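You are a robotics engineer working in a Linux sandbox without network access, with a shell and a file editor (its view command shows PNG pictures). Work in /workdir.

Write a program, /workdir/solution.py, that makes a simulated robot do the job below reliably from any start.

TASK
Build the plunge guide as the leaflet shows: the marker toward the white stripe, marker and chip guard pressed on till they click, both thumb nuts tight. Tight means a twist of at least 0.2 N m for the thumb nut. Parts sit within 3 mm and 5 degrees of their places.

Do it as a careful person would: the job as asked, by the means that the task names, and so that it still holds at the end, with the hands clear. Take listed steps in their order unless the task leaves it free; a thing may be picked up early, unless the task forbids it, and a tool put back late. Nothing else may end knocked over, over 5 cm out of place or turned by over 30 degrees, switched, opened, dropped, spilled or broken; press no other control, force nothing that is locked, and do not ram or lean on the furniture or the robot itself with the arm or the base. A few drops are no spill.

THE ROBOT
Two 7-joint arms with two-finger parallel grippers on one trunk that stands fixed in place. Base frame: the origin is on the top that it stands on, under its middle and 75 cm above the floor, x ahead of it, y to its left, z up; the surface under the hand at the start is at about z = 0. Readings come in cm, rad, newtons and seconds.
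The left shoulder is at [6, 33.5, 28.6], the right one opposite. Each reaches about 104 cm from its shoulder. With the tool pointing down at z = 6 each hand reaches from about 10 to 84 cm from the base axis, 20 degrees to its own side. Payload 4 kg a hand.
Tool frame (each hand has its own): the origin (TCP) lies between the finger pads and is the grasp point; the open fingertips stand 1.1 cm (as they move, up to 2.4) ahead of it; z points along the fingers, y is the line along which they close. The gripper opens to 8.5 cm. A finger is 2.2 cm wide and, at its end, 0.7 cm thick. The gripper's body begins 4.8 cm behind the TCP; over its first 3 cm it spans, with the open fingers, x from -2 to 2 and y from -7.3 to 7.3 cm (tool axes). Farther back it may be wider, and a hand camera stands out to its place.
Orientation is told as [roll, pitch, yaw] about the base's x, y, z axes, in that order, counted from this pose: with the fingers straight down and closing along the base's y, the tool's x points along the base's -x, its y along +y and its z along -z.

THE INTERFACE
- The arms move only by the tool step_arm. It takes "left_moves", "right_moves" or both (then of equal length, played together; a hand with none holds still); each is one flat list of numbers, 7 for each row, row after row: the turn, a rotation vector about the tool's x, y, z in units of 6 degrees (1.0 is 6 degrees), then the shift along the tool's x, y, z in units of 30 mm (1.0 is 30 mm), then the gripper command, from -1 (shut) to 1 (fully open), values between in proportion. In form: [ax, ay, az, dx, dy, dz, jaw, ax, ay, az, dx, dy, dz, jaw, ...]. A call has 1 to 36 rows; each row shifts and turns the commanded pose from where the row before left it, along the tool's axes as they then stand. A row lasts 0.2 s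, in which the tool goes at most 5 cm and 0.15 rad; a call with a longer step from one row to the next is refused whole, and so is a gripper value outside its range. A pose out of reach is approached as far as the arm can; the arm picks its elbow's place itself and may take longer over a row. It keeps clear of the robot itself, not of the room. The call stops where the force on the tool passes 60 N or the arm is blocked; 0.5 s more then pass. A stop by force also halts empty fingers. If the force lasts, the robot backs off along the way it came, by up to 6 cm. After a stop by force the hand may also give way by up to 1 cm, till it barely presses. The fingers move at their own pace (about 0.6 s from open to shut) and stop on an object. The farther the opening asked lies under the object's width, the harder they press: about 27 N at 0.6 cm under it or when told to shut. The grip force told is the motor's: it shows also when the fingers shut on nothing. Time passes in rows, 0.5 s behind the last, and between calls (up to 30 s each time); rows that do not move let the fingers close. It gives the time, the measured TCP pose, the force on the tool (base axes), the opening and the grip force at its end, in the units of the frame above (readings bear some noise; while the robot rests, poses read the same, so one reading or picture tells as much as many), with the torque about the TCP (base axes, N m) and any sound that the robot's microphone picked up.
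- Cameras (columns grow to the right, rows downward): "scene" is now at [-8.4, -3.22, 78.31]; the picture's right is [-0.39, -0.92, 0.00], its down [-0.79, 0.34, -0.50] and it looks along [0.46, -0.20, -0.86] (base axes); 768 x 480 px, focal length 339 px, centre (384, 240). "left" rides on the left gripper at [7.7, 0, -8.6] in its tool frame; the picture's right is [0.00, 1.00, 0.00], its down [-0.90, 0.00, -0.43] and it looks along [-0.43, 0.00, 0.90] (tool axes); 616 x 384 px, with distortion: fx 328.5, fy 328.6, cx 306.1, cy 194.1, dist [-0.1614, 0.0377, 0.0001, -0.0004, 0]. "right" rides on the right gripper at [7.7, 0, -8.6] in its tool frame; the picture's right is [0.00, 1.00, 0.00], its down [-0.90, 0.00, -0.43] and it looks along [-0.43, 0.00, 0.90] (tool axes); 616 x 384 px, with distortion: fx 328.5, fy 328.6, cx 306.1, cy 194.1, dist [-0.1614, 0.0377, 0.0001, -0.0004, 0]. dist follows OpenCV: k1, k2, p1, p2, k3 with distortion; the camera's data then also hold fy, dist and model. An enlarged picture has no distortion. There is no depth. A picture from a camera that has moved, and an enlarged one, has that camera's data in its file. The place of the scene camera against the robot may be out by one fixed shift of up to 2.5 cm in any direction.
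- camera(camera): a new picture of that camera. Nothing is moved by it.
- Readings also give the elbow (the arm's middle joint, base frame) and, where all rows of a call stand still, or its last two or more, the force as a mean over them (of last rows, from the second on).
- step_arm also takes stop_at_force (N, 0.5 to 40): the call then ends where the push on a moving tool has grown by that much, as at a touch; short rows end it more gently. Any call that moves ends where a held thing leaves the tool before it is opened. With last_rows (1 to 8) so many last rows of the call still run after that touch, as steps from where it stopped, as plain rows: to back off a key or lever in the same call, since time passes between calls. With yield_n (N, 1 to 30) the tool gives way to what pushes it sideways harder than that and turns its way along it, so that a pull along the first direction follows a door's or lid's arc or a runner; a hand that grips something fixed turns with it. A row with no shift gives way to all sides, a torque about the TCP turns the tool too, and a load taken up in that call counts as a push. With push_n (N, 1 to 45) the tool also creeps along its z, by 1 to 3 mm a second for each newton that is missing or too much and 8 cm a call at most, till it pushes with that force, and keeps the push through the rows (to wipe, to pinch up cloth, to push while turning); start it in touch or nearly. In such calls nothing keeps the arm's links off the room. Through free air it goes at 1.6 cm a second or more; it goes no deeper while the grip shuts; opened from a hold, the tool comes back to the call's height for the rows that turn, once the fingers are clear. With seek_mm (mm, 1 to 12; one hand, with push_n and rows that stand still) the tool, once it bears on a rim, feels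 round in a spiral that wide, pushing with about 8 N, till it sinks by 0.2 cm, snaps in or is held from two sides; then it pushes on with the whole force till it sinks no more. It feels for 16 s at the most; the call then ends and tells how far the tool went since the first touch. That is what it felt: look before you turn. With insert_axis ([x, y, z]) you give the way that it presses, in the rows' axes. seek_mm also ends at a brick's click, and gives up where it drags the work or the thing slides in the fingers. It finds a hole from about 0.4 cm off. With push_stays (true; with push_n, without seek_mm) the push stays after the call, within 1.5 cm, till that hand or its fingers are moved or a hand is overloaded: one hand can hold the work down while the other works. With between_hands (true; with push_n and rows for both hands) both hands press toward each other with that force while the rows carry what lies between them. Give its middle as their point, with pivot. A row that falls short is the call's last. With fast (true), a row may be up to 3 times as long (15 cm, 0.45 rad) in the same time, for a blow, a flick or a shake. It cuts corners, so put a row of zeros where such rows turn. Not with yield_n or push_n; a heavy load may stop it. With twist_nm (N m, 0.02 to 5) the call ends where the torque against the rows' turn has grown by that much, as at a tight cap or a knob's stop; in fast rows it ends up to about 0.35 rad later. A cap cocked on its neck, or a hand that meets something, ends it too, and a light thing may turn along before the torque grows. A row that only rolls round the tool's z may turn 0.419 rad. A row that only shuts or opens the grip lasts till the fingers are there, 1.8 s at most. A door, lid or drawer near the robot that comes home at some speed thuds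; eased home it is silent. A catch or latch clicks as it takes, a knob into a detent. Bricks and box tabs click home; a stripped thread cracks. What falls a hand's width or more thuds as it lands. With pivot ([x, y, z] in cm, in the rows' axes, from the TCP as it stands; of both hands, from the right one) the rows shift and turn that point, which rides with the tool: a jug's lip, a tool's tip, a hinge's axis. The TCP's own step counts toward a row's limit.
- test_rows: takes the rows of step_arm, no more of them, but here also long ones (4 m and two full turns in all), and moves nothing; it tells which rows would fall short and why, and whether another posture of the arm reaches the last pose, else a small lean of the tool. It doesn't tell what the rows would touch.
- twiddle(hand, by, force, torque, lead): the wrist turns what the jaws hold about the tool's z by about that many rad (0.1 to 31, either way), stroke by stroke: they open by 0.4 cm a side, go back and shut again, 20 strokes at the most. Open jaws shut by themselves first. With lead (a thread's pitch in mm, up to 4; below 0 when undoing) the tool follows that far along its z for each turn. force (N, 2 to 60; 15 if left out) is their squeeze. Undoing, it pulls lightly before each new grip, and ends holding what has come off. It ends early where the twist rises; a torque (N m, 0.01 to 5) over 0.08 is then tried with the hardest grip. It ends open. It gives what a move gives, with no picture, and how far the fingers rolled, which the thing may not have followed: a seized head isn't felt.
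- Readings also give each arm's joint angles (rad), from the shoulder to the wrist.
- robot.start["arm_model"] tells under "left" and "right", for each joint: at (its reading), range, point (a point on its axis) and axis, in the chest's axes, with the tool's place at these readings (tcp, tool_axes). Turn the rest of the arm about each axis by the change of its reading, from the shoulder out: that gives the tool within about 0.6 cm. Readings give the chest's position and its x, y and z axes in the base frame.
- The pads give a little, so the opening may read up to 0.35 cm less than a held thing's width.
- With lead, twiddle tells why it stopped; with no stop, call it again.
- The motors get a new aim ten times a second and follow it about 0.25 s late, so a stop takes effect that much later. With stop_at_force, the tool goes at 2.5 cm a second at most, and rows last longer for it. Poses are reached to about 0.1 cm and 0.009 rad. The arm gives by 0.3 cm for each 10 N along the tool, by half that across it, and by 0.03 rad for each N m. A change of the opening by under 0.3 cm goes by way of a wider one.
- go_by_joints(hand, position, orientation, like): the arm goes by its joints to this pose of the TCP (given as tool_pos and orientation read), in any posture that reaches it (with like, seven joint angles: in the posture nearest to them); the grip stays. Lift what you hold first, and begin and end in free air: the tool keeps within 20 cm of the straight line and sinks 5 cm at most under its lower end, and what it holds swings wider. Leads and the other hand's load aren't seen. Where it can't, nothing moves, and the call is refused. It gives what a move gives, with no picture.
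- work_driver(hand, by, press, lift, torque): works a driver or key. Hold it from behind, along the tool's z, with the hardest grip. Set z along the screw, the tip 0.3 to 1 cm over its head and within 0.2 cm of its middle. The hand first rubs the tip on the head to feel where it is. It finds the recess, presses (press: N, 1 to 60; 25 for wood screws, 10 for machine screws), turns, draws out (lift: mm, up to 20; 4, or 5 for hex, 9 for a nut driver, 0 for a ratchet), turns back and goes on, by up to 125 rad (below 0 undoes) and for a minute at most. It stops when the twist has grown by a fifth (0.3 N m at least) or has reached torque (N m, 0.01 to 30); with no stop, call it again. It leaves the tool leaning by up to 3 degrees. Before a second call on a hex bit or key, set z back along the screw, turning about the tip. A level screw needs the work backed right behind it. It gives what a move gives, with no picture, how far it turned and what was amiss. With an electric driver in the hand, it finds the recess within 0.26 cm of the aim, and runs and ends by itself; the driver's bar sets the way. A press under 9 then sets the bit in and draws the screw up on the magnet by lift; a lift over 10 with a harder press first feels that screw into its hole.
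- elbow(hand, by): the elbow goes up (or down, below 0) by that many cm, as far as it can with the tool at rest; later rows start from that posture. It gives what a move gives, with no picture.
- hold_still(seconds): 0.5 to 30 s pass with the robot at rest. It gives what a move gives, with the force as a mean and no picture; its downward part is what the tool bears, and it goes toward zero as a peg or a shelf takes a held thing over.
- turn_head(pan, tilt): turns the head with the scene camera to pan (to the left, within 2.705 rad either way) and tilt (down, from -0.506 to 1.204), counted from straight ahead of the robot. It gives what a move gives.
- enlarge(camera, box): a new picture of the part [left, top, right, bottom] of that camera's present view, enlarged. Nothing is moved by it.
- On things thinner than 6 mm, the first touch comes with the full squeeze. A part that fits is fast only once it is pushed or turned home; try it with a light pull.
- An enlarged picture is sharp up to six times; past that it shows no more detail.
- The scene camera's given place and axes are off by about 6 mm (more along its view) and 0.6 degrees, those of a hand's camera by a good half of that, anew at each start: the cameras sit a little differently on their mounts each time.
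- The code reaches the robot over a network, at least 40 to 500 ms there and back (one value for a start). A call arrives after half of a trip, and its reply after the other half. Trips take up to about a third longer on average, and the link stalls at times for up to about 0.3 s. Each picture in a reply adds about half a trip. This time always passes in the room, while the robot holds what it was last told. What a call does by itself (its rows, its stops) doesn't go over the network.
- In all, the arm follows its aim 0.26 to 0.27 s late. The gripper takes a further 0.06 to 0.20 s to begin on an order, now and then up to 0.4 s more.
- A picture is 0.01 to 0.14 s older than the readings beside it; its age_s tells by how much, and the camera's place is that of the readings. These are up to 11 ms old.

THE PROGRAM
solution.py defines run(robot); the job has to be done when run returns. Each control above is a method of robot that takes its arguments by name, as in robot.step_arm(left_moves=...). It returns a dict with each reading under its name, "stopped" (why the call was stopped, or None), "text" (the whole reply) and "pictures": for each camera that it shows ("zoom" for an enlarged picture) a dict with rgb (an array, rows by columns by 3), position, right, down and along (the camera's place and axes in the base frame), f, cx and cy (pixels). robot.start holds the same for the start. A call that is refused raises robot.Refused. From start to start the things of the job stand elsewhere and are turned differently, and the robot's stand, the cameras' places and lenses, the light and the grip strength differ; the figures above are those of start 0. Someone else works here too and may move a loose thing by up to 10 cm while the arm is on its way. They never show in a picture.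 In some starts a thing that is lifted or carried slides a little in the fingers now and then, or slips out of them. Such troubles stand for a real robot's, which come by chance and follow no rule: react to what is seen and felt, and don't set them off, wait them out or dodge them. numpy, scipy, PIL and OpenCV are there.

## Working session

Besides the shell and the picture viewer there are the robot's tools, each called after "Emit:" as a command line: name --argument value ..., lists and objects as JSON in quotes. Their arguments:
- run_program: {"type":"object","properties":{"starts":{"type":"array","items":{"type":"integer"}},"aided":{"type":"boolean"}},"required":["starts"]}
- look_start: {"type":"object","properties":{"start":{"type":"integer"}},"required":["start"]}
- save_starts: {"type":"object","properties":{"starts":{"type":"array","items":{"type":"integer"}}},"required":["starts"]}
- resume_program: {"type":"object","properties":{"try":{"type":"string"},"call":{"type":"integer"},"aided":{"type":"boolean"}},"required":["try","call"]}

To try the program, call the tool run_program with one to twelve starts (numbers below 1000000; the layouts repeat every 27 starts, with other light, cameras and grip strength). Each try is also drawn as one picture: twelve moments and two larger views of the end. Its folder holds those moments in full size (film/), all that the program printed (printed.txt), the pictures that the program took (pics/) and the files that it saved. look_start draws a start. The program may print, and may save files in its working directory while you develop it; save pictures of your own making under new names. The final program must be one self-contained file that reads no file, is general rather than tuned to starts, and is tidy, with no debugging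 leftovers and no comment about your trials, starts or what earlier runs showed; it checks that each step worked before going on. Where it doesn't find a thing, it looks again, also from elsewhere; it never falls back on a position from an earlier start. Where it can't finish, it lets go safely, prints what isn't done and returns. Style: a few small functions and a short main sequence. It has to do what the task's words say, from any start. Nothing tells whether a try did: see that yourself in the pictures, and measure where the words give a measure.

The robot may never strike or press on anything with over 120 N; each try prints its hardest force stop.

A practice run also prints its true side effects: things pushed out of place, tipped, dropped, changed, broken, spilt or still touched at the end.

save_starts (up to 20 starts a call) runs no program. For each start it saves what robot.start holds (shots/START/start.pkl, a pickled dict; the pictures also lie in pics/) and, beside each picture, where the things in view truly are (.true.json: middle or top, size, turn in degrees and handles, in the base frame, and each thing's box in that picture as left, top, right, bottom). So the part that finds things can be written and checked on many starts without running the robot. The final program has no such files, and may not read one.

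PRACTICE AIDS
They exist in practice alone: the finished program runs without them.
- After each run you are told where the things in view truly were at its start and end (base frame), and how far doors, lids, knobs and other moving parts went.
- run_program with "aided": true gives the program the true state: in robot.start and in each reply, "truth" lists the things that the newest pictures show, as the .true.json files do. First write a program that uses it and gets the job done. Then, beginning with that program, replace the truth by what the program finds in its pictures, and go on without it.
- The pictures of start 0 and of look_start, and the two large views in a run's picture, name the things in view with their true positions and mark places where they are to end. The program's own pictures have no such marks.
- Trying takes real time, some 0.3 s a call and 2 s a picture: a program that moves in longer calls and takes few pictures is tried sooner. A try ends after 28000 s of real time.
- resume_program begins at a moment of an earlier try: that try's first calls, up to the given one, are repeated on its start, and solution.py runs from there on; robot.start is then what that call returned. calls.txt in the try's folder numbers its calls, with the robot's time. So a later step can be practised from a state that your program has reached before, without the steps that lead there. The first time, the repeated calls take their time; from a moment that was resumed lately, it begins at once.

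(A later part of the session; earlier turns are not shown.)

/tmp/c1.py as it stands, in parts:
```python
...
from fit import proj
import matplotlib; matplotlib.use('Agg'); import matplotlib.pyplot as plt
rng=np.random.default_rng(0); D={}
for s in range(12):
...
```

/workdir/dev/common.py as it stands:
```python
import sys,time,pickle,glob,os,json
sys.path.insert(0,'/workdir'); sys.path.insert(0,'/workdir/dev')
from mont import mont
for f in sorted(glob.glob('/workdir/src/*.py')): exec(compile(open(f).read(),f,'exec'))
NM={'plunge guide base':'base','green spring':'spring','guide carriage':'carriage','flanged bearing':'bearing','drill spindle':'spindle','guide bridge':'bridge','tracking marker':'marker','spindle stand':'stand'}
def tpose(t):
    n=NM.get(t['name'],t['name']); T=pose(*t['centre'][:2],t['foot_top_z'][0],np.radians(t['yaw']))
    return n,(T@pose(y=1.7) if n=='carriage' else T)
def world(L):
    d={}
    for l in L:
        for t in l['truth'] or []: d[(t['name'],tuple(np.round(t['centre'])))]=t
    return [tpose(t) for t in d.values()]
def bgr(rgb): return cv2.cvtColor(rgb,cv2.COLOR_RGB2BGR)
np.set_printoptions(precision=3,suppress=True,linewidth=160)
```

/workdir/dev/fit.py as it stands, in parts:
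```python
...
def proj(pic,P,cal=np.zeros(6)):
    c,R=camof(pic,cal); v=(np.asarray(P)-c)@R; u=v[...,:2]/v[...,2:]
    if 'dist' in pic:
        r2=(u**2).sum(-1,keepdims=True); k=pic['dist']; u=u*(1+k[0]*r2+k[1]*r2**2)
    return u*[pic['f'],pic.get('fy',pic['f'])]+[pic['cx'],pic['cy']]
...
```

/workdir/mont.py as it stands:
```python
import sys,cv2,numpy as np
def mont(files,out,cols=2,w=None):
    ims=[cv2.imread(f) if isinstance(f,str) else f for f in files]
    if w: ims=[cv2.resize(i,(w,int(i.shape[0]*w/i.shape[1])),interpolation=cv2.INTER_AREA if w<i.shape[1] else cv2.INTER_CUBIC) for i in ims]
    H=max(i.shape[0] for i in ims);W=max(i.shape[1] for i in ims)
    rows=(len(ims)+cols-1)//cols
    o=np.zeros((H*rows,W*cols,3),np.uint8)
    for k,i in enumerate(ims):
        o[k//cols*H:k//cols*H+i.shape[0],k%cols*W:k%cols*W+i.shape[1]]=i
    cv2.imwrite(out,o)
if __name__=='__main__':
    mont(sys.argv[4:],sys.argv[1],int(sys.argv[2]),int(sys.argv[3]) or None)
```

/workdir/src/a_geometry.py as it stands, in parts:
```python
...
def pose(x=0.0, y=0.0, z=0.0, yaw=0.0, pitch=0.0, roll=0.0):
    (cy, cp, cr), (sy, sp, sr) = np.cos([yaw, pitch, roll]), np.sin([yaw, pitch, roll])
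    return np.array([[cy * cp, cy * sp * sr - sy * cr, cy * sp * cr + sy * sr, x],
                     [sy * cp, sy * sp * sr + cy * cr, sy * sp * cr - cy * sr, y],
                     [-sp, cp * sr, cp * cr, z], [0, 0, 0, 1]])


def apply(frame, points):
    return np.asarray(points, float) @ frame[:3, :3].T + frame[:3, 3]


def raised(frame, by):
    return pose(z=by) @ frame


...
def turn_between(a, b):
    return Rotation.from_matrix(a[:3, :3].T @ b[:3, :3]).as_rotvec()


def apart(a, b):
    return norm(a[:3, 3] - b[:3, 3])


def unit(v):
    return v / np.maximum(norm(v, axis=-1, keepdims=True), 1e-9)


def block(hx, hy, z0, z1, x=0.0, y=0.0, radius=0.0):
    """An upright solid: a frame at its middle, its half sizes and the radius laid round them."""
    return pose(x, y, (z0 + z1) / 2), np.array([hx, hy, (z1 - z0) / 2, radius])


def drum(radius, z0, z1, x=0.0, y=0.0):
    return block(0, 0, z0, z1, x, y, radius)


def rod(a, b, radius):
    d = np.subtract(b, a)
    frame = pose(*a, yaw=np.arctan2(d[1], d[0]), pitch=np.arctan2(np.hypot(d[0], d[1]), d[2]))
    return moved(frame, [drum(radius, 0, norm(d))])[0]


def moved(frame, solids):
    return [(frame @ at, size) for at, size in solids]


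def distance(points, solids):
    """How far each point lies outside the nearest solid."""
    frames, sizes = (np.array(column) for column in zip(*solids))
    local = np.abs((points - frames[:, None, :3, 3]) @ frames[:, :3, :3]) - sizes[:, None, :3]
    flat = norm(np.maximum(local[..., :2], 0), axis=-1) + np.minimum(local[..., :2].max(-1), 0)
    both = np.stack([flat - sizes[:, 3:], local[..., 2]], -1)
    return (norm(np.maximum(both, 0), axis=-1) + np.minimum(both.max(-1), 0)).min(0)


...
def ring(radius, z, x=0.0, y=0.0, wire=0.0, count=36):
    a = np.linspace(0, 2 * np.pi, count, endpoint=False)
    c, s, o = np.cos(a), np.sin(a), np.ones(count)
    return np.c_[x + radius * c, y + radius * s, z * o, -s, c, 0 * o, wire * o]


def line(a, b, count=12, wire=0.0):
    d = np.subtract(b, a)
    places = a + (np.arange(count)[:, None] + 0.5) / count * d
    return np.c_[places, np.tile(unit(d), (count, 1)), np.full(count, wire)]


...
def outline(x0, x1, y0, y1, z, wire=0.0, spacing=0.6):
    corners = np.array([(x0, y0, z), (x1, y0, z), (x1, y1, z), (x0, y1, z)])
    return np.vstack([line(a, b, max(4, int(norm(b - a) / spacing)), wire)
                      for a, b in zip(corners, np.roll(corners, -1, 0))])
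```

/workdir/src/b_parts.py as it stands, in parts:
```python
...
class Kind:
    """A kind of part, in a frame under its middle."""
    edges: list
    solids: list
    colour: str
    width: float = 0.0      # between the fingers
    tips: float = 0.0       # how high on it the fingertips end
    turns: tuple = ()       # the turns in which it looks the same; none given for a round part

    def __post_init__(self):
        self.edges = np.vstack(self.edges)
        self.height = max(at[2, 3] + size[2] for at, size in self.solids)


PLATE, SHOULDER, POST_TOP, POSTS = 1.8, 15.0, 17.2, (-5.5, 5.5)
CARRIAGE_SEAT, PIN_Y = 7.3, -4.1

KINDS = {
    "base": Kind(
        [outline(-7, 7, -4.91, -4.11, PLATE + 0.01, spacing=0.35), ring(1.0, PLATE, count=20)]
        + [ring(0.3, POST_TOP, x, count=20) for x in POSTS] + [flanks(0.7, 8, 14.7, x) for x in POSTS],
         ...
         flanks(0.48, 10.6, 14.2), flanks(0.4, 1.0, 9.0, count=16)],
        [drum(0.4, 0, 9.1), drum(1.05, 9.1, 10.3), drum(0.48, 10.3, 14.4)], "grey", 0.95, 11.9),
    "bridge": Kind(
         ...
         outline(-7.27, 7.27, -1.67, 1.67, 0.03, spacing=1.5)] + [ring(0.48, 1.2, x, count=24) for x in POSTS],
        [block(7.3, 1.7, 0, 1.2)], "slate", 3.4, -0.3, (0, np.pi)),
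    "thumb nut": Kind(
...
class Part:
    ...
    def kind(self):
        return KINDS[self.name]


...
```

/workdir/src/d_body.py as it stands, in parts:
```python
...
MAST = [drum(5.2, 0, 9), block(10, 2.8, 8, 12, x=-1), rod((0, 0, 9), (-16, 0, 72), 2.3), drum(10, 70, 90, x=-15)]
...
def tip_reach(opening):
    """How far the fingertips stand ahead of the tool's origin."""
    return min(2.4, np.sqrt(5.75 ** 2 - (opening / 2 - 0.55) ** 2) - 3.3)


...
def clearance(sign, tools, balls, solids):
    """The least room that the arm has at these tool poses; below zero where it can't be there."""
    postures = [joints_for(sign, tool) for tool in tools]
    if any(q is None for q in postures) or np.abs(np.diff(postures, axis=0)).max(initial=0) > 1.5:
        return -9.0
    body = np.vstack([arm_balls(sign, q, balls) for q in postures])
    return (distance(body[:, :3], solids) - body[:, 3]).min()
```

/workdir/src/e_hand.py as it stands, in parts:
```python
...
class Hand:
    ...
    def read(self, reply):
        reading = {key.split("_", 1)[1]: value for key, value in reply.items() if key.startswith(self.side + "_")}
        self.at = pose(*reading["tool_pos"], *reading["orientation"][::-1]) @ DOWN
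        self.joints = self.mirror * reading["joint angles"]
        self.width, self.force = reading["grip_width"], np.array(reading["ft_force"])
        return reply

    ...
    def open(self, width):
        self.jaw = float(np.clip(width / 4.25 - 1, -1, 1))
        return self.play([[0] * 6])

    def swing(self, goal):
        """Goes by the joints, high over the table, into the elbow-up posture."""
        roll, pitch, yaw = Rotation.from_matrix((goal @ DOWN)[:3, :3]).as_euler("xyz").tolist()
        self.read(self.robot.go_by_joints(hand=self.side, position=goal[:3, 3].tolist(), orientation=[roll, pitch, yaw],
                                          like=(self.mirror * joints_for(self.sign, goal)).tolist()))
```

```bash
cd /workdir; python3 - <<'E'
s=open('/tmp/c1.py').read().replace("import matplotlib; matplotlib.use('Agg'); import matplotlib.pyplot as plt\n","")
s=s[:s.index('fig,ax')]+'''
for n,v in D.items():
    v=np.vstack(v); q=lambda a:np.percentile(a,[5,20,50,80,95]).round(2)
    print(f'{n:11s}','R-G',q(v[:,0]-v[:,1]),'G-B',q(v[:,1]-v[:,2]),'max',q(v.max(1)))
'''
open('/tmp/c1.py','w').write(s)
E
python3 /tmp/c1.py
```

```text
spring      R-G [-0.96 -0.71 -0.56 -0.38 -0.09] G-B [0.06 0.23 0.31 0.42 0.62] max [-1.7  -1.24 -0.78 -0.41 -0.17]
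bearing     R-G [-0.06 -0.02  0.01  0.06  0.1 ] G-B [-0.07 -0.03  0.02  0.13  0.3 ] max [-1.44 -1.23 -0.7  -0.03  0.51]
spindle     R-G [-0.03  0.04  0.24  0.28  0.31] G-B [-0.05  0.02  0.22  0.28  0.32] max [-1.15 -0.98 -0.73 -0.43 -0.25]
chip guard  R-G [0.1  0.15 0.38 0.68 0.89] G-B [-0.02  0.01  0.04  0.07  0.11] max [-1.32 -1.06 -0.76 -0.38 -0.1 ]
thumb nut   R-G [0.04 0.16 0.22 0.25 0.44] G-B [0.12 0.61 0.88 1.02 1.39] max [-1.04 -0.47 -0.24  0.02  0.34]
stand       R-G [-0.01  0.2   0.26  0.29  0.3 ] G-B [-0.02  0.19  0.26  0.3   0.32] max [-1.03 -0.74 -0.47 -0.3  -0.19]
table       R-G [-0.11 -0.03 -0.    0.01  0.04] G-B [-0.11 -0.02  0.    0.02  0.05] max [-0.66 -0.17 -0.01  0.11  0.2 ]
base        R-G [-0.2  -0.17 -0.11 -0.05 -0.  ] G-B [-0.24 -0.21 -0.16 -0.09 -0.01] max [-0.93 -0.69 -0.5  -0.32  0.16]
bridge      R-G [-0.21 -0.18 -0.13 -0.09 -0.03] G-B [-0.26 -0.23 -0.18 -0.14 -0.04] max [-1.22 -0.59 -0.47 -0.38 -0.27]
marker      R-G [-0.13 -0.07 -0.03 -0.    0.02] G-B [-0.17 -0.1  -0.04 -0.    0.05] max [-1.82 -0.41 -0.03  0.18  0.32]
drill bush  R-G [-0.03 -0.01  0.    0.02  0.03] G-B [-0.04 -0.02  0.    0.03  0.06] max [-2.11 -0.86 -0.35 -0.15  0.01]
carriage    R-G [0.25 0.37 0.41 0.44 0.68] G-B [0.28 0.56 0.76 0.89 1.1 ] max [-0.88 -0.29  0.15  0.22  0.25]
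```

```bash
cd /workdir; cat > /tmp/c2.py <<'E'
exec(open('/workdir/dev/common.py').read())
from fit import proj
ims=[]
for s,i in ((11,1),(2,1),(7,1),(5,0)):
    L=pickle.load(open(f'/workdir/runs/008_start{s}/log.pkl','rb')); T=dict(world(L))['leaflet']
    p=[l for l in L if l['tag']=='wide0'][i]['pic']
    F=T@pose(y=-9.65,roll=-.47)
    X,Z=np.meshgrid(np.arange(-23,23,.05),np.arange(31,-2,-.05))
    u=proj(p,apply(F,np.stack([X,0*X,Z],-1))).astype(np.float32)
    im=cv2.remap(bgr(p['rgb']),u[...,0],u[...,1],cv2.INTER_CUBIC)
    for x in(-21,0,21): cv2.line(im,(int((x+23)*20),0),(int((x+23)*20),700),(0,255,0),1)
    for z in(0,10,20,29.7): cv2.line(im,(0,int((31-z)*20)),(1000,int((31-z)*20)),(0,255,0),1)
    ims.append(im)
mont(ims,'/tmp/a.png',2)
E
python3 /tmp/c2.py
```

```text
(no output)
```

View /tmp/a.png

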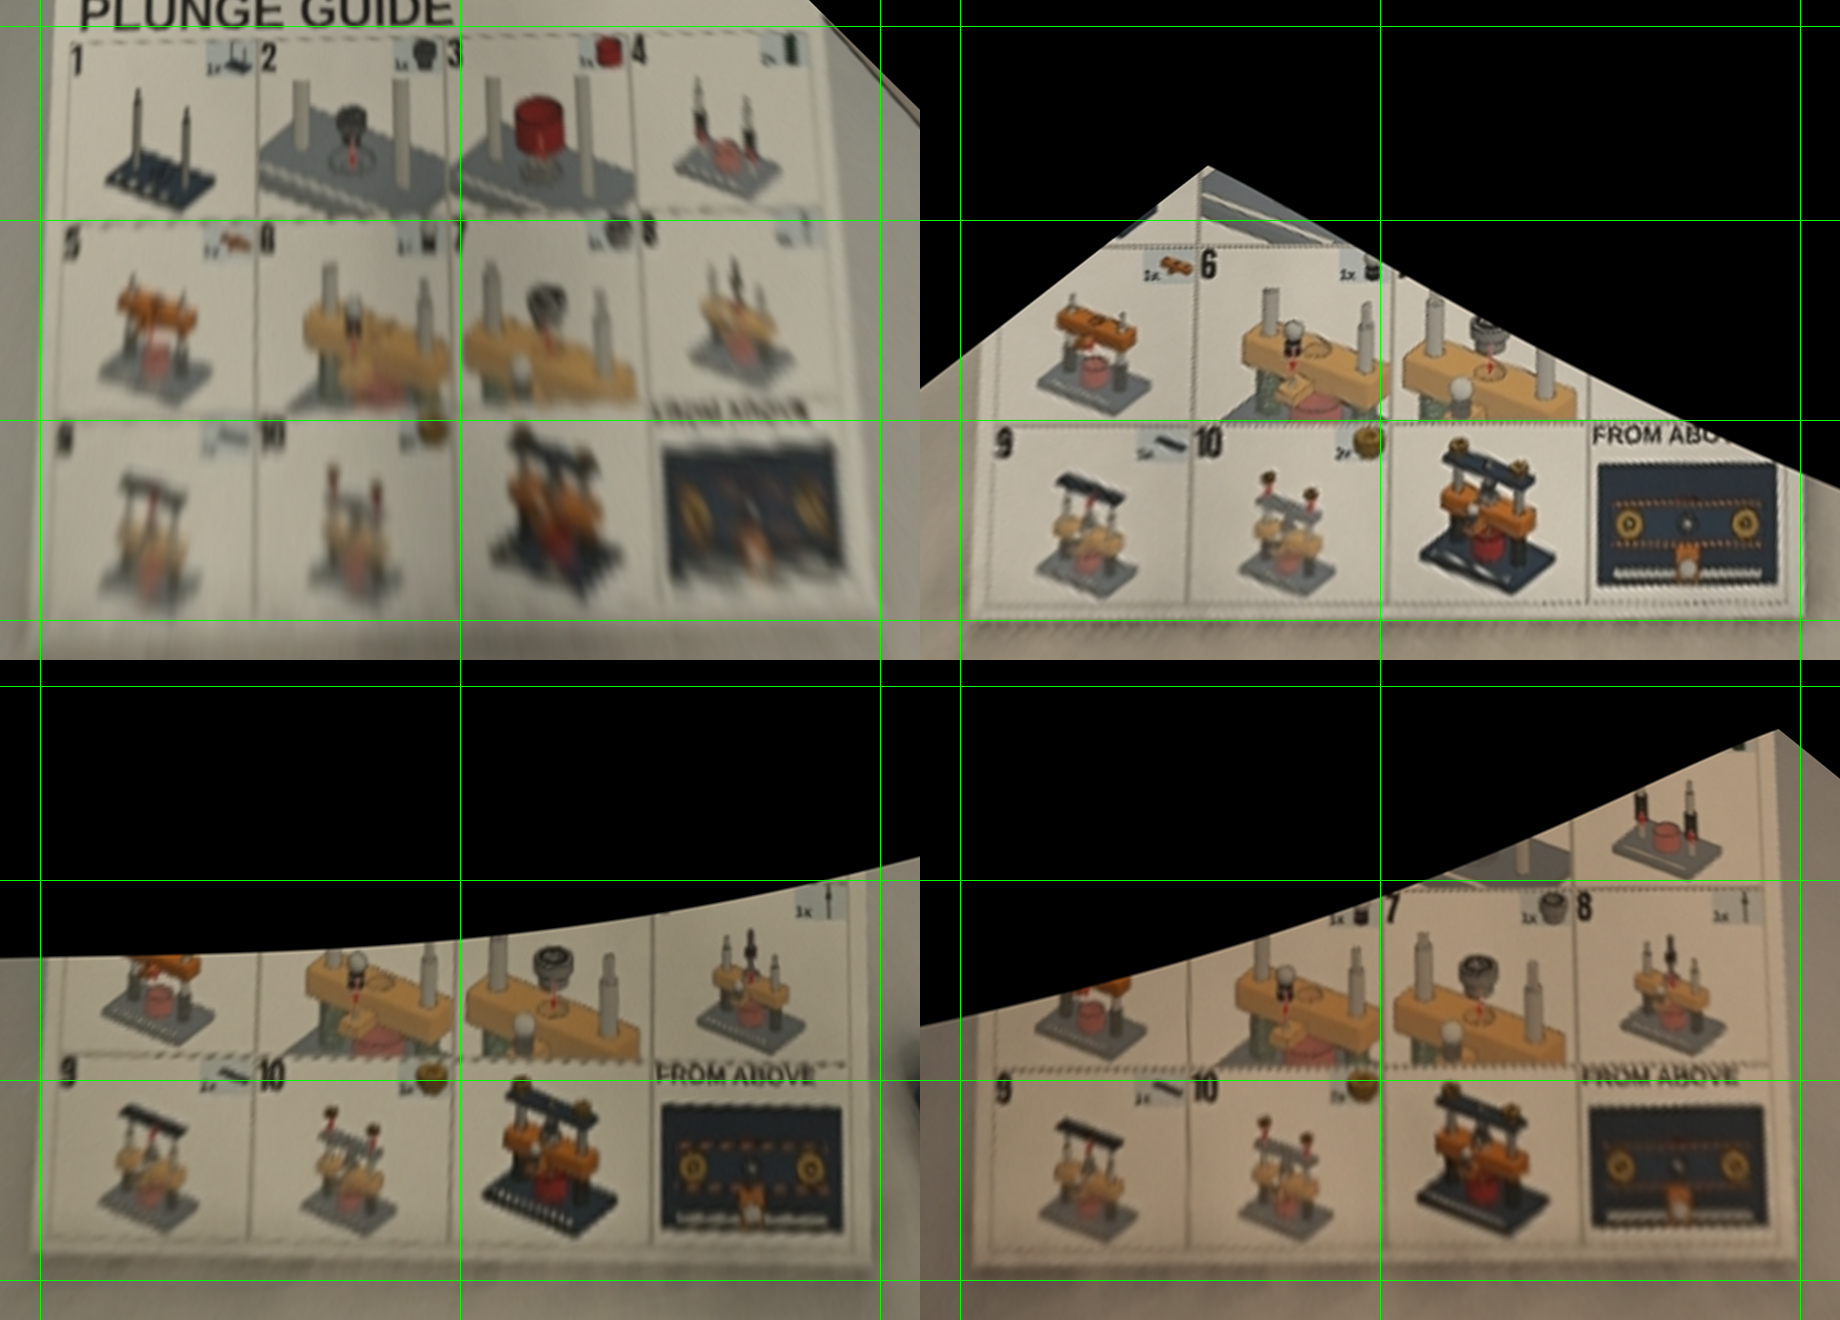

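```bash
cd /workdir; python3 - <<'E'
s=open('src/a_geometry.py').read()
s=s.replace('''def distance(points, solids):
    """How far each point lies outside the nearest solid."""''','''def distances(points, solids):
    """How far each point lies outside each solid."""''')
s=s.replace("return (norm(np.maximum(both, 0), axis=-1) + np.minimum(both.max(-1), 0)).min(0)","return norm(np.maximum(both, 0), axis=-1) + np.minimum(both.max(-1), 0)")
s=s.replace('''def apply(frame, points):''','''def poses(xs, ys, yaws=(0,)):
    """Level poses on a grid."""
    frames = np.tile([pose(yaw=yaw) for yaw in yaws], (len(xs), len(ys), 1, 1, 1))
    frames[..., 0, 3], frames[..., 1, 3] = np.reshape(xs, (-1, 1, 1)), np.reshape(ys, (-1, 1))
    return frames.reshape(-1, 4, 4)


def apply(frame, points):''')
s=s.replace("return np.asarray(points, float) @ frame[:3, :3].T + frame[:3, 3]","return points @ frame[..., :3, :3].swapaxes(-1, -2) + (frame[:, None, :3, 3] if frame.ndim > 2 else frame[:3, 3])")
open('src/a_geometry.py','w').write(s)
s=open('src/d_body.py').read()
s=s.replace("(distance(body[:, :3], solids) - body[:, 3]).min()","(distances(body[:, :3], solids) - body[:, 3]).min()")
open('src/d_body.py','w').write(s)
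s=open('src/b_parts.py').read()
s=s.replace('''KINDS = {
''','''SHEET = pose(y=-9.65, roll=-0.55)
PRINT = np.vstack([line((x, 0, 0.9), (x, 0, 27.4), 15) for x in (-21, -19.9, -9.95, 0, 9.95, 19.9, 21)]
                  + [line((-19.9, 0, z), (19.9, 0, z), 20) for z in (0, 0.9, 9.7, 18.6)]
                  + [line((10.5, 0, z), (19.5, 0, z), 8) for z in (1.8, 7.9)])

KINDS = {
    "leaflet": Kind([np.c_[apply(SHEET, PRINT[:, :3]), PRINT[:, 3:6] @ SHEET[:3, :3].T, PRINT[:, 6]]],
                    moved(SHEET @ pose(y=0.3), [block(21, 0.3, 0, 31.5)]), "grey", turns=(0,)),
''')
open('src/b_parts.py','w').write(s)
E
cat > src/c_sight.py <<'E'
# ---------------------------------------------------------------- pictures

# Colours as log red/green and log green/blue, against the table's.
COLOURS = {"green": (-0.56, 0.31), "red": (0.6, 0.04), "brass": (0.22, 0.85), "orange": (0.41, 0.72),
           "wood": (0.26, 0.26), "slate": (-0.11, -0.16)}


def sample(image, pixels, way=cv2.INTER_LINEAR):
    flat = pixels.reshape(-1, 2).astype(np.float32)
    values = [cv2.remap(image, flat[None, first:first + 30000], None, way)[0] for first in range(0, len(flat), 30000)]
    return np.concatenate(values).reshape(pixels.shape[:-1] + image.shape[2:])


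class Picture:
    """A picture from a hand's camera, with its edges worked out."""

    def __init__(self, data, hand):
        self.hand, self.rgb = hand, data["rgb"].astype(np.float32)
        self.given = pose(*data["position"])
        self.given[:3, :3] = Rotation.from_matrix(np.transpose([data["right"], data["down"], data["along"]])).as_matrix()
        self.focal, self.centre = np.array([data["f"], data.get("fy", data["f"])]), np.array([data["cx"], data["cy"]])
        self.lens, self.size = data.get("dist", (0, 0)), np.array(self.rgb.shape[1::-1])
        self.fingers = moved(hand.at, finger_solids(hand.width))
        shade = cv2.GaussianBlur(np.sqrt(self.rgb + 4), (0, 0), 0.7)
        dx, dy = (cv2.Sobel(shade, -1, *order, scale=1 / 8) for order in ((1, 0), (0, 1)))
        self.slope = np.dstack([dx * dx - dy * dy, 2 * dx * dy, dx * dx + dy * dy]).reshape(*dx.shape, 3).sum(-1)

    @property
    def camera(self):
        return self.given @ self.hand.mount

    def lens_pixels(self, local):
        flat = local[..., :2] / np.maximum(local[..., 2:], 0.1)
        r2 = np.minimum((flat ** 2).sum(-1, keepdims=True), 2.0)
        return flat * (1 + self.lens[0] * r2 + self.lens[1] * r2 ** 2) * self.focal + self.centre

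    def pixels(self, points):
        return self.lens_pixels(apply(inv(self.camera), points))

    def scale(self, point):
        """Pixels to the cm at a point."""
        return self.focal[0] / max(apply(inv(self.camera), point)[2], 1)

    def trace(self, edges, frames):
        """For an edge model at one pose or many: its pixels, their normals, and its points as the camera has them."""
        local = (inv(self.camera) @ frames).astype(np.float32 if frames.ndim > 2 else float)
        edges = edges.astype(local.dtype)
        places = apply(local, edges[:, :3])
        side = unit(np.cross(edges[:, 3:6] @ local[..., :3, :3].swapaxes(-1, -2), places))
        places = places + side * edges[:, 6:]
        return self.lens_pixels(places), unit(side[..., :2]), places

    def shows(self, points, solids):
        """Which points are in the picture, and not behind a solid or a finger."""
        rays = unit(self.camera[:3, 3] - points)
        gone, free = np.full((len(points), 1), 0.3), np.ones(len(points), bool)
        for _ in range(20):
            room = distances(points + rays * gone, solids + self.fingers).min(0)
            free &= room > -0.04
            gone = np.minimum(gone + np.maximum(room, 0.25)[:, None], 99)
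        return free & (np.abs(self.pixels(points) - self.size / 2) < self.size / 2 - 3).all(-1)

    def shown(self, edges, frame, solids):
        return edges[self.shows(apply(self.camera, self.trace(edges, frame)[2]), solids)]

    def agreement(self, edges, frames, blur):
        """How well the picture's edges run along a model's, at each of many poses."""
        ways = cv2.GaussianBlur(self.slope[..., :2] / (self.slope[..., 2:] + 0.08), (0, 0), blur)
        scores = []
        for first in range(0, len(frames), 2000):
            pixels, normals, _ = self.trace(edges, frames[first:first + 2000])
            scores.append((sample(ways, pixels) * doubled(normals)).sum(-1).mean(-1))
        return np.concatenate(scores)

    def nearest_edges(self, edges, frame, reach):
        """For each point of a model the edge within reach across it, its normal, and how clear it is."""
        pixels, normals, _ = self.trace(edges, frame)
        across = np.arange(-np.ceil(reach) - 1, np.ceil(reach) + 1.1, 0.5)
        slope = sample(self.slope, pixels[:, None] + normals[:, None] * across[:, None], cv2.INTER_CUBIC)
        strength = np.sqrt(np.maximum((slope[..., :2] * doubled(normals)[:, None]).sum(-1), 0))
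        before, here, after = strength[:, :-2], strength[:, 1:-1], strength[:, 2:]
        peaks = np.sqrt(here) * (here >= before) * (here >= after) * np.exp(-(across[1:-1] / reach) ** 2)
        best = np.arange(len(edges)), peaks.argmax(1)
        between = 0.25 * (before - after) / np.minimum(before - 2 * here + after, -1e-6)
        offsets = (across[1:-1] + np.clip(between, -0.5, 0.5))[best]
        return pixels + normals * offsets[:, None], normals, np.clip(here[best] * (peaks[best] > 0) / 0.2 - 0.5, 0, 1)

    def cue(self, colour):
        """How far each pixel of a wide picture has a colour; grey is what stands out from the table with none."""
        level = np.log(cv2.GaussianBlur(self.rgb, (0, 0), 0.7) + 8)
        level -= np.median(level[40:240, 100:-100], axis=(0, 1))
        tint = -np.diff(level)
        if colour == "grey":
            busy = cv2.blur(np.sqrt(self.slope[..., 2]), (7, 7))
            return np.clip(busy / 0.25 - 0.4, 0, 1) * np.clip(2 - norm(tint, axis=-1) / 0.16, 0, 1)
        x, y = np.divide(COLOURS[colour], np.square(COLOURS[colour]).sum())
        return np.clip(2.5 * (tint @ (x, y) - 2 * np.abs(tint @ (-y, x))) - 0.3, 0, 1).astype(np.float32)


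def doubled(normals):
    x, y = normals[..., 0], normals[..., 1]
    return np.stack([x * x - y * y, 2 * x * y], -1)


def fit(pictures, edges, guess, spread, solids, reach=0.25, mount_spread=(0,) * 6):
    """Moves a model from a guess onto the pictures' edges; gives its pose and the share of its edges that was met.

    The spreads tell how far each of x, y, z, yaw, pitch and roll may be out, for the
    model and for the camera's mount, which is corrected along with it.
    """
    hand, spreads = pictures[0].hand, np.r_[spread, mount_spread]
    mount, values = hand.mount, np.zeros(12)
    views = [(picture, picture.shown(edges, guess, solids), picture.scale(apply(guess, edges[:, :3].mean(0))))
             for picture in pictures]
    views = [view for view in views if len(view[1]) > 8]
    if not views:
        return guess, 0.0

    def placed(values):
        hand.mount = mount @ pose(*(values * spreads)[6:])
        return guess @ pose(*(values * spreads)[:6])

    def misses(values):
        frame = placed(values)
        return np.concatenate([((picture.trace(seen, frame)[0] - found) * normals).sum(1) / scale
                               for (picture, seen, scale), (found, normals, _) in zip(views, met)])

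    blur = np.concatenate([np.full(len(seen), np.hypot(0.02, 0.4 / scale)) for _, seen, scale in views])
    for reach in np.geomspace(reach, 0.05, 5):
        met = [picture.nearest_edges(seen, placed(values), max(reach * scale, 1.5)) for picture, seen, scale in views]
        clear = np.concatenate([clear for _, _, clear in met])
        for _ in range(3):
            miss = misses(values)
            slopes = np.transpose([(misses(values + step) - miss) / 1e-3 if free else 0 * miss
                                   for step, free in zip(np.eye(12) * 1e-3, spreads)])
            weights = clear / (blur ** 2 + miss ** 2 * (0.05 / reach) ** 2) * 20 * len(views) / len(miss)
            values -= np.linalg.solve(slopes.T * weights @ slopes + np.eye(12), slopes.T @ (weights * miss) + values)
    share = np.sum(clear * (np.abs(misses(values)) < 2.2 * blur)) / max(len(clear), 0.4 * len(edges))
    return placed(values), share


def align(picture, kind, guess, span, solids):
    """The pose near a guess at which a model's edges best run along the picture's."""
    shifts = np.linspace(-span, span, 17)
    frames = guess @ poses(shifts, shifts, np.radians(np.arange(-5, 6) * 0.8) if kind.turns else (0,))
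    seen = picture.shown(kind.edges, guess, solids)
    if len(seen) < 8:
        return guess
    return frames[picture.agreement(seen, frames, span / 12 * picture.scale(guess[:3, 3])).argmax()]
E
cat >> src/d_body.py <<'E'


def finger_solids(opening):
    tip, half = tip_reach(opening), opening / 2
    return [solid for sign in (1, -1) for solid in (block(1.15, 0.4, tip - 3.8, tip + 0.05, y=sign * (half + 0.4)),
                                                    block(1.4, 0.8, tip - 6, tip - 2, y=sign * (half + 0.9)),
                                                    rod((0, sign * (half + 1), tip - 5), (0, sign * 5.5, -7), 1.7))]
E
cat > /tmp/c3.py <<'E'
exec(open('/workdir/dev/common.py').read())
class H:
    def __init__(s,l):
        i=0 if l['cam']=='left' else 1; s.at=l['at'][i]; s.width=l['width'][i]; s.mount=pose()
ims=[]
for s in (0,5,11):
    L=pickle.load(open(f'/workdir/runs/008_start{s}/log.pkl','rb')); W=world(L)
    l=[l for l in L if l['tag']=='wide0'][s>0]; p=Picture(l['pic'],H(l))
    ims.append(bgr(l['pic']['rgb']))
    ims.append((np.dstack([p.cue('slate'),p.cue('green'),p.cue('red')])*255).astype('u1'))
    ims.append((np.dstack([p.cue('wood'),p.cue('brass'),p.cue('orange')])*255).astype('u1'))
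    ims.append((np.dstack([p.cue('grey')]*3)*255).astype('u1'))
mont(ims,'/tmp/a.png',4,480)
E
python3 /tmp/c3.py
```

```text
(no output)
```

View /tmp/a.png

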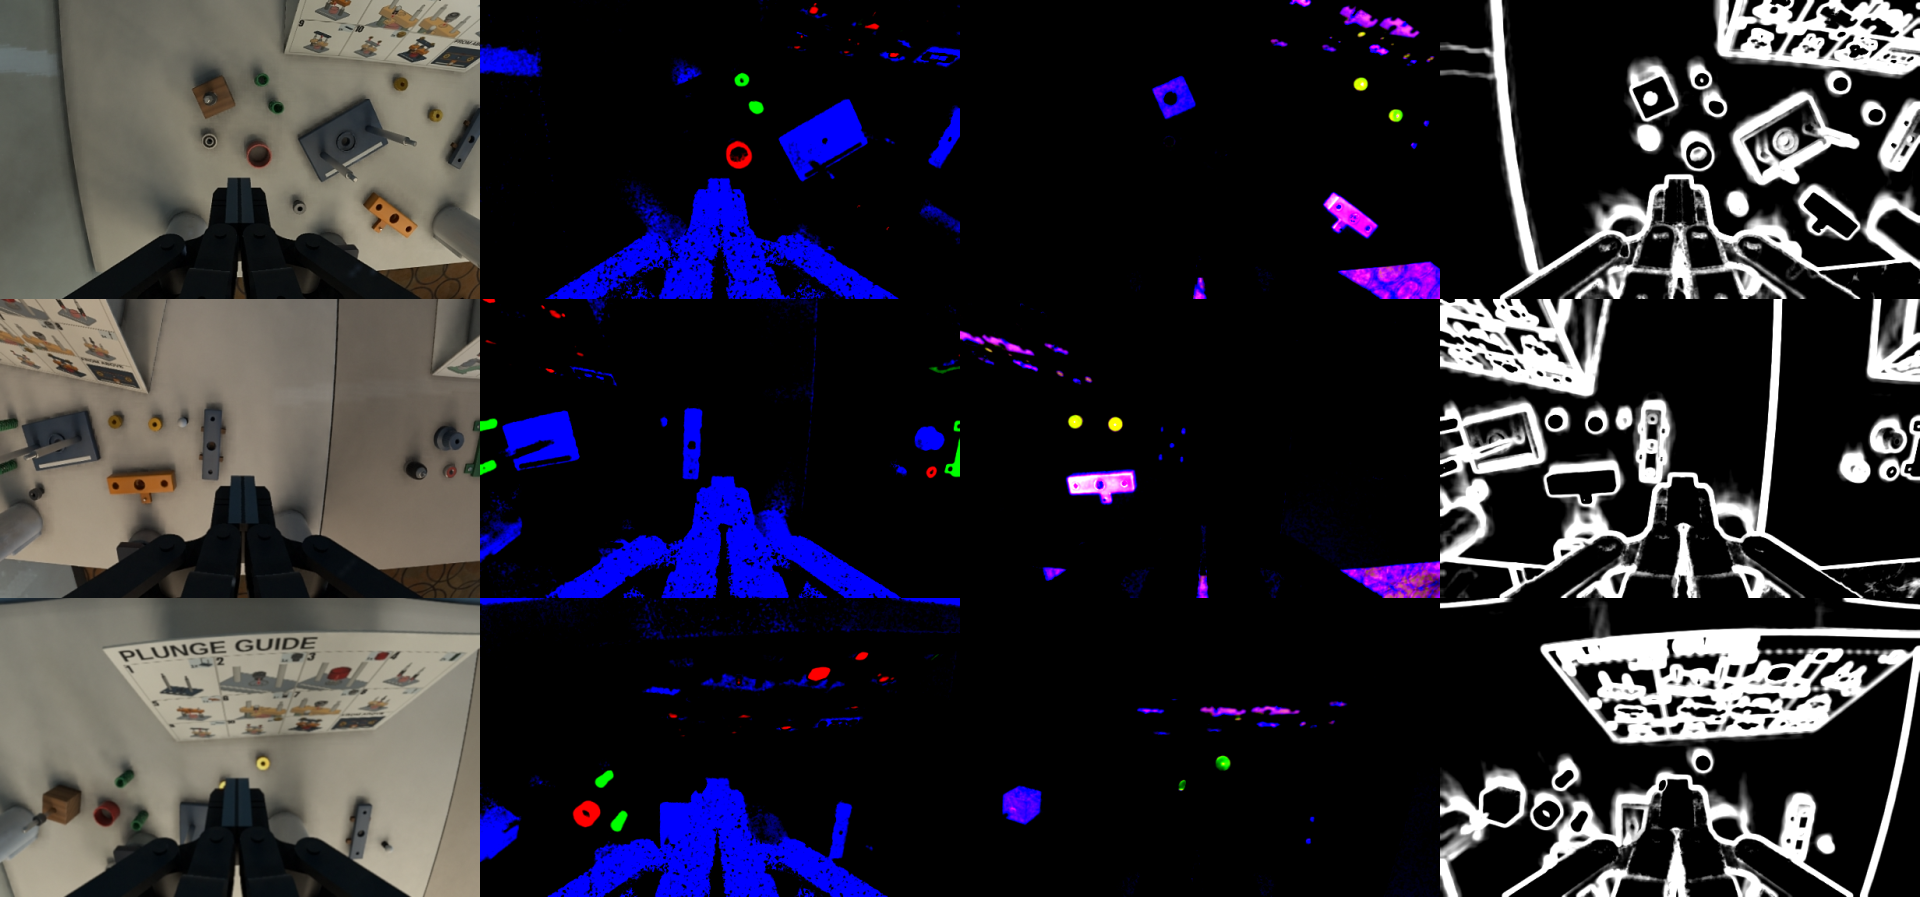

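```bash
cd /workdir; python3 - <<'E'
s=open('src/b_parts.py').read()
s=s.replace('''        self.height = max(at[2, 3] + size[2] for at, size in self.solids)
''','''        self.height = max(at[2, 3] + size[2] for at, size in self.solids)
        at, (hx, hy, hz, radius) = self.solids[0]
        inside = np.array(list(product((-0.85, -0.3, 0.3, 0.85), (-0.8, 0, 0.8), (-0.6, 0.8))))
        self.body = apply(at, inside * (hx + 0.7 * radius, hy + 0.7 * radius, hz))
''')
s=s.replace('''spacing=0.35), ring(1.0, PLATE, count=20)]''','''spacing=0.35), ring(1.0, PLATE, count=20),
         outline(-8.4, 8.4, -5.4, 5.4, PLATE - 0.1, wire=0.1, spacing=1.2)]''')
s=s.replace('''    turns: tuple = ()       # the turns in which it looks the same; none given for a round part
''','''    turns: tuple = ()       # the turns in which it looks the same; none given for a round part
    lies: float = 0.0       # how high over the table it is laid out
''')
s=s.replace('"slate", 3.4, -0.3, (0, np.pi)),','"slate", 3.4, -0.3, (0, np.pi), 1.0),').replace('"grey", 0.95, 11.9),','"grey", 0.95, 11.9, lies=0.6),')
open('src/b_parts.py','w').write(s)
E
cat >> src/c_sight.py <<'E'


def candidates(picture, kind, middle, span, solids):
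    """The likeliest poses of a kind of part within a span of a place in a wide picture, with their scores."""
    step, cue = 0.6 if kind.turns else 0.25, picture.cue(kind.colour)
    frames = raised(poses(*(np.arange(at - span, at + span, step) for at in middle[:2])), kind.lies)
    middles = frames[:, :3, 3] + kind.body.mean(0)
    likely = sample(cv2.blur(cue, (15, 15)) if kind.turns else cv2.dilate(cue, None, iterations=6), picture.pixels(middles)) > 0.3
    frames = frames[likely]
    if kind.turns:
        frames = (frames[:, None] @ poses([0], [0], np.arange(0, 2 * np.pi / len(kind.turns), 0.07))).reshape(-1, 4, 4)
    if not len(frames):
        return []
    colour = sample(cue, picture.pixels(apply(frames, kind.body))).mean(1)
    frames, colour = frames[colour > 0.3], colour[colour > 0.3]
    scores = np.sqrt(colour) * picture.agreement(kind.edges[::2], frames, step * 3) if len(frames) else []
    found = []
    while len(frames) and len(found) < 3 and scores.max() > 0.1:
        best = frames[scores.argmax()]
        body = apply(best, kind.body)
        if picture.shows(body, solids).mean() > 0.5 and distances(body, solids).min() > -0.3:
            found.append((scores.max(), best))
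        others = norm(frames[:, :2, 3] - best[:2, 3], axis=1) > 1.5
        frames, scores = frames[others], scores[others]
    return found
E
cat > /tmp/c4.py <<'E'
exec(open('/workdir/dev/common.py').read())
class H:
    def __init__(s,l):
        i=0 if l['cam']=='left' else 1; s.at=l['at'][i]; s.width=l['width'][i]; s.mount=pose()
FEET=MAST+[drum(4.8,0,16,6,33*k) for k in(1,-1)]+[drum(6,16,34,6,33*k) for k in(1,-1)]
for s in map(int,sys.argv[1:]):
    L=pickle.load(open(f'/workdir/runs/008_start{s}/log.pkl','rb')); W=world(L)+[('leaflet',dict(world(L[:1]))['leaflet'])]*0
    P=[Picture(l['pic'],H(l)) for l in L if l['tag']=='wide0']
    sol=list(FEET); mid=(22,0); out=[]
    for n in('base','carriage','bridge','stand','chip guard','spring','thumb nut','bearing','drill bush','marker'):
        t=time.time(); C=sorted([c for p in P for c in candidates(p,KINDS[n],mid,55,sol)],key=lambda c:-c[0])
        Ts=[T for m,T in W if m==n]
        good=[any(apart(T,c[1])<1.3 and (not KINDS[n].turns or min(abs(turn_between(T@pose(yaw=a),c[1])[2]) for a in KINDS[n].turns)<.15) for T in Ts) for c in C]
        out.append(f"{n.split()[-1]} "+'/'.join(f'{c[0]*100:.0f}' for c,g in zip(C,good) if g)+'|'+'/'.join([f'{c[0]*100:.0f}' for c,g in zip(C,good) if not g][:1])+f' {time.time()-t:.1f}s'*(s==0))
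        for T in Ts: sol+=moved(T,KINDS[n].solids)
        if n=='base': mid=Ts[0][:3,3]; sol+=moved(dict(W)['leaflet'],KINDS['leaflet'].solids)
        if n=='stand': sol+=moved(dict(W)['spindle'],KINDS['spindle'].solids)
    print(s,'; '.join(out),flush=True)
E
time python3 /tmp/c4.py 0 1 2 3 4 5 6 7 8 9 10 11
```

```text
Traceback (most recent call last):
  File "/tmp/c4.py", line 7, in <module>
    L=pickle.load(open(f'/workdir/runs/008_start{s}/log.pkl','rb')); W=world(L)+[('leaflet',dict(world(L[:1]))['leaflet'])]*0
                                                                                            ~~~~~~~~~~~~~~~~~~^^^^^^^^^^^
KeyError: 'leaflet'

real	0m0.578s
user	0m0.587s
sys	0m0.120s
```

```bash
cd /workdir; sed -i "s/W=world(L)+\[.*/W=world(L)/" /tmp/c4.py; time python3 /tmp/c4.py 0 1 2 3 4 5 6 7 8 9 10 11
```

```text
0 base 41/39|30 22.5s; carriage 45|21 2.5s; bridge 44|25 10.8s; stand 35/21|30 0.6s; guard 72/54/15|38 0.2s; spring 73/67/65/64|22 0.2s; nut 82/82/65/65|24 0.2s; bearing 76/69|64 1.8s; bush 66/58|47 1.3s; marker 48/24|36 1.6s
1 base 38/35|31; carriage 30|27; bridge 40|16; stand 38|29; guard 76/16|29; spring 74/73/70/38/20|36; nut 84/76/71/48|33; bearing 67|62; bush 69/53|46; marker 48/46|34
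2 base 39/37|29; carriage 32/32|15; bridge 34/25|16; stand 38/23|29; guard 73/69|44; spring 80/78/70/64|32; nut 81/81/72/70|27; bearing 60|55; bush 61/52|48; marker 59/42|41
3 base 39/35|31; carriage 49/48|19; bridge 42/37|17; stand 38|30; guard 76|32; spring 82/77/67/54|35; nut 81/79/74/74|24; bearing 70|61; bush 67/52|47; marker 53|52
4 base 35|31; carriage 51/45|22; bridge 45/41|18; stand 35|27; guard 60|37; spring 78/71/64|34; nut 81/80/73/72|24; bearing 64|59; bush 59/49|47; marker 38|46
5 base 38/37|30; carriage 46/42|19; bridge 44/35|17; stand 30|23; guard 55|31; spring 74/71|26; nut 78/77/75/71|22; bearing 68|46; bush 56|41; marker 46|44
6 base 42/42|33; carriage 43/30|19; bridge 40/38|18; stand 32|26; guard 59|32; spring 73/70|25; nut 81/78/74/71/12|28; bearing 65|62; bush 60/58|46; marker 39|35
7 base 43/29|34; carriage 44/26|19; bridge 35|17; stand 45/33/15|31; guard 66/58|43; spring 77/76/72/72|36; nut 84/82/59|31; bearing 66|69; bush 70/69|50; marker 37|38
8 base 39/33/26|26; carriage 54/34|21; bridge 31/20|15; stand 36|29; guard 75/17|30; spring 76/65/63|25; nut 85/83/73/69|20; bearing 67|59; bush 55|45; marker 53/50/41|39
9 base 40|31; carriage 41|38; bridge 32/17|15; stand 35|21; guard 59|35; spring 78/70/64|28; nut 81/77/77/76|23; bearing 71|63; bush 64/57|40; marker 45/35|45
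10 base 41/36|31; carriage 48|41; bridge 37/35|16; stand 29|21; guard 64/53/36|28; spring 81/61/56/20|23; nut 80/80/70/69|16; bearing 65|57; bush 62|47; marker 48/44/27|39
11 base 31|26; carriage 18|13; bridge 32|18; stand 34|18; guard 70/63/34|40; spring 74/71/67/60|31; nut 75/66/59|23; bearing |56; bush 61|51; marker 38|46
real	8m33.224s
user	7m43.642s
sys	0m59.060s
```

```bash
cd /workdir; df -h /workdir | tail -1; du -sh runs; python3 - <<'E'
s=open('src/c_sight.py').read()
a=s.index('    def cue(self, colour):'); b=s.index('def doubled')
s=s[:a]+'''    def cue(self, colour, solids):
        """How far each pixel of a wide picture, beside the solids, has a colour. Grey is detail without colour."""
        level = np.log(cv2.GaussianBlur(self.rgb, (0, 0), 0.7) + 8)
        tint = -np.diff(level - np.median(level[40:240, 100:-100], axis=(0, 1)))
        if colour == "grey":
            detail = cv2.blur(np.sqrt(self.slope[..., 2]), (7, 7))
            cue = np.clip(detail / 0.4 - 0.5, 0, 1) * np.clip(2 - norm(tint, axis=-1) / 0.16, 0, 1)
        else:
            x, y = np.divide(COLOURS[colour], np.square(COLOURS[colour]).sum())
            cue = np.clip(2.5 * (tint @ (x, y) - 2 * np.abs(tint @ (-y, x))) - 0.3, 0, 1).astype(np.float32)
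        for solid in solids + self.fingers:
            local = apply(inv(self.camera), corners([solid]))
            if local[:, 2].min() > 1:
                cv2.fillConvexPoly(cue, cv2.convexHull(self.lens_pixels(local).astype(np.int32)), 0)
        return cue


'''+s[b:]
a=s.index('def candidates')
s=s[:a]+'''def candidates(picture, kind, middle, span, solids):
    """The likeliest poses of a kind of part within a span of a place in a wide picture, with their scores."""
    step, cue = 0.6 if kind.turns else 0.25, picture.cue(kind.colour, solids)
    frames = raised(poses(*(np.arange(at - span, at + span, step) for at in middle[:2])), kind.lies)
    near = cv2.blur(cue, (15, 15)) if kind.turns else cv2.dilate(cue, None, iterations=6)
    frames = frames[sample(near, picture.pixels(frames[:, :3, 3] + kind.body.mean(0))) > 0.3]
    if not len(frames):
        return []
    if kind.turns:
        frames = (frames[:, None] @ poses([0], [0], np.arange(0, 2 * np.pi / len(kind.turns), 0.07))).reshape(-1, 4, 4)
    colour = np.concatenate([sample(cue, picture.pixels(apply(some, kind.body))).mean(1) for some in pieces(frames, 9000)])
    likely = np.argsort(colour)[-6000:]
    frames, found = frames[likely], []
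    scores = np.sqrt(colour[likely]) * (colour[likely] > 0.25) * picture.agreement(kind.edges[::2], frames, step * 3)
    while len(found) < 3 and scores.max() > 0.1:
        best = frames[scores.argmax()]
        if distances(apply(best, kind.body), solids).min() > -0.3:
            found.append((scores.max(), best))
        scores[(norm(frames[:, :2, 3] - best[:2, 3], axis=1) < 1.5) & (frames[:, :2, 0] @ best[:2, 0] > 0)] = 0
    return found
'''
s=s.replace('''    flat = pixels.reshape(-1, 2).astype(np.float32)
    values = [cv2.remap(image, flat[None, first:first + 30000], None, way)[0] for first in range(0, len(flat), 30000)]
''','''    values = [cv2.remap(image, some[None], None, way)[0] for some in pieces(pixels.reshape(-1, 2).astype(np.float32), 30000)]
''')
s=s.replace('''        for first in range(0, len(frames), 2000):
            pixels, normals, _ = self.trace(edges, frames[first:first + 2000])''','''        for some in pieces(frames, 500):
            pixels, normals, _ = self.trace(edges, some)''')
s=s.replace('''def fit(pictures, edges, guess, spread, solids, reach=0.25, mount_spread=(0,) * 6):''','''def fit(pictures, edges, guess, spread, solids, reach=0.2, about=0.0, mount_spread=(0,) * 6):''')
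s=s.replace("return guess @ pose(*(values * spreads)[:6])","return guess @ pose(z=about) @ pose(*(values * spreads)[:6]) @ pose(z=-about)")
s=s.replace('''    The spreads tell how far each of x, y, z, yaw, pitch and roll may be out, for the
    model and for the camera's mount, which is corrected along with it.''','''    The spreads tell how far each of x, y, z, yaw, pitch and roll may be out: for the model,
    which turns about a height, and for the camera's mount, which is corrected along with it.''')
open('src/c_sight.py','w').write(s)

s=open('src/a_geometry.py').read()
s=s.replace('''def block(''','''def pieces(items, size):
    return [items[first:first + size] for first in range(0, len(items), size)]


def block(''',1)
s=s.replace('''def distances(''','''def corners(solids):
    """Points round the upper and the lower rim of each solid."""
    a = np.arange(0.5, 12) * np.pi / 6
    around = np.array([(x, y, z) for x, y in zip(np.cos(a), np.sin(a)) for z in (-1, 1)])
    return np.vstack([apply(at, np.sign(around) * size[:3] + around * (size[3], size[3], 0)) for at, size in solids])


def distances(''',1)
open('src/a_geometry.py','w').write(s)
E
time python3 /tmp/c4.py 0 4 7 9 11
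```

```text
/dev/vda        252G  1.8G   80G   3% /
319M	runs
0 base 41/39|36 1.3s; carriage 45|41 0.6s; bridge 44|25 0.5s; stand 35/21|30 0.2s; guard 72/54/15|38 0.2s; spring 73/67/65/64|22 0.2s; nut 82/82/65/65|24 0.2s; bearing 76/69|64 0.5s; bush 65/58|46 0.5s; marker 48/24|34 0.5s
4 base 35|33; carriage 51/45|48; bridge 45/41|22; stand 35|27; guard 60|37; spring 78/71/64|34; nut 81/80/73/72|12; bearing 64|57; bush 58/45|46; marker 38|45
7 base 43/33|34; carriage 44/26|42; bridge 35|17; stand 45/33/15|31; guard 66/58|43; spring 77/76/72/72|36; nut 84/82/59|31; bearing 66|69; bush 70/69|49; marker 37|32
9 base 40|32; carriage 41/37|40; bridge 32/25/17|; stand 35|21; guard 59|35; spring 78/70/64|28; nut 81/77/77/76|17; bearing 71|63; bush 64/54|39; marker 45/33|45
11 base 31|30; carriage 18|15; bridge 32/31|18; stand 34|18; guard 70/63/34|40; spring 74/71/67/60|31; nut 75/66/59|23; bearing |56; bush 61|50; marker 38|44
real	0m22.134s
user	0m24.852s
sys	0m1.204s
```

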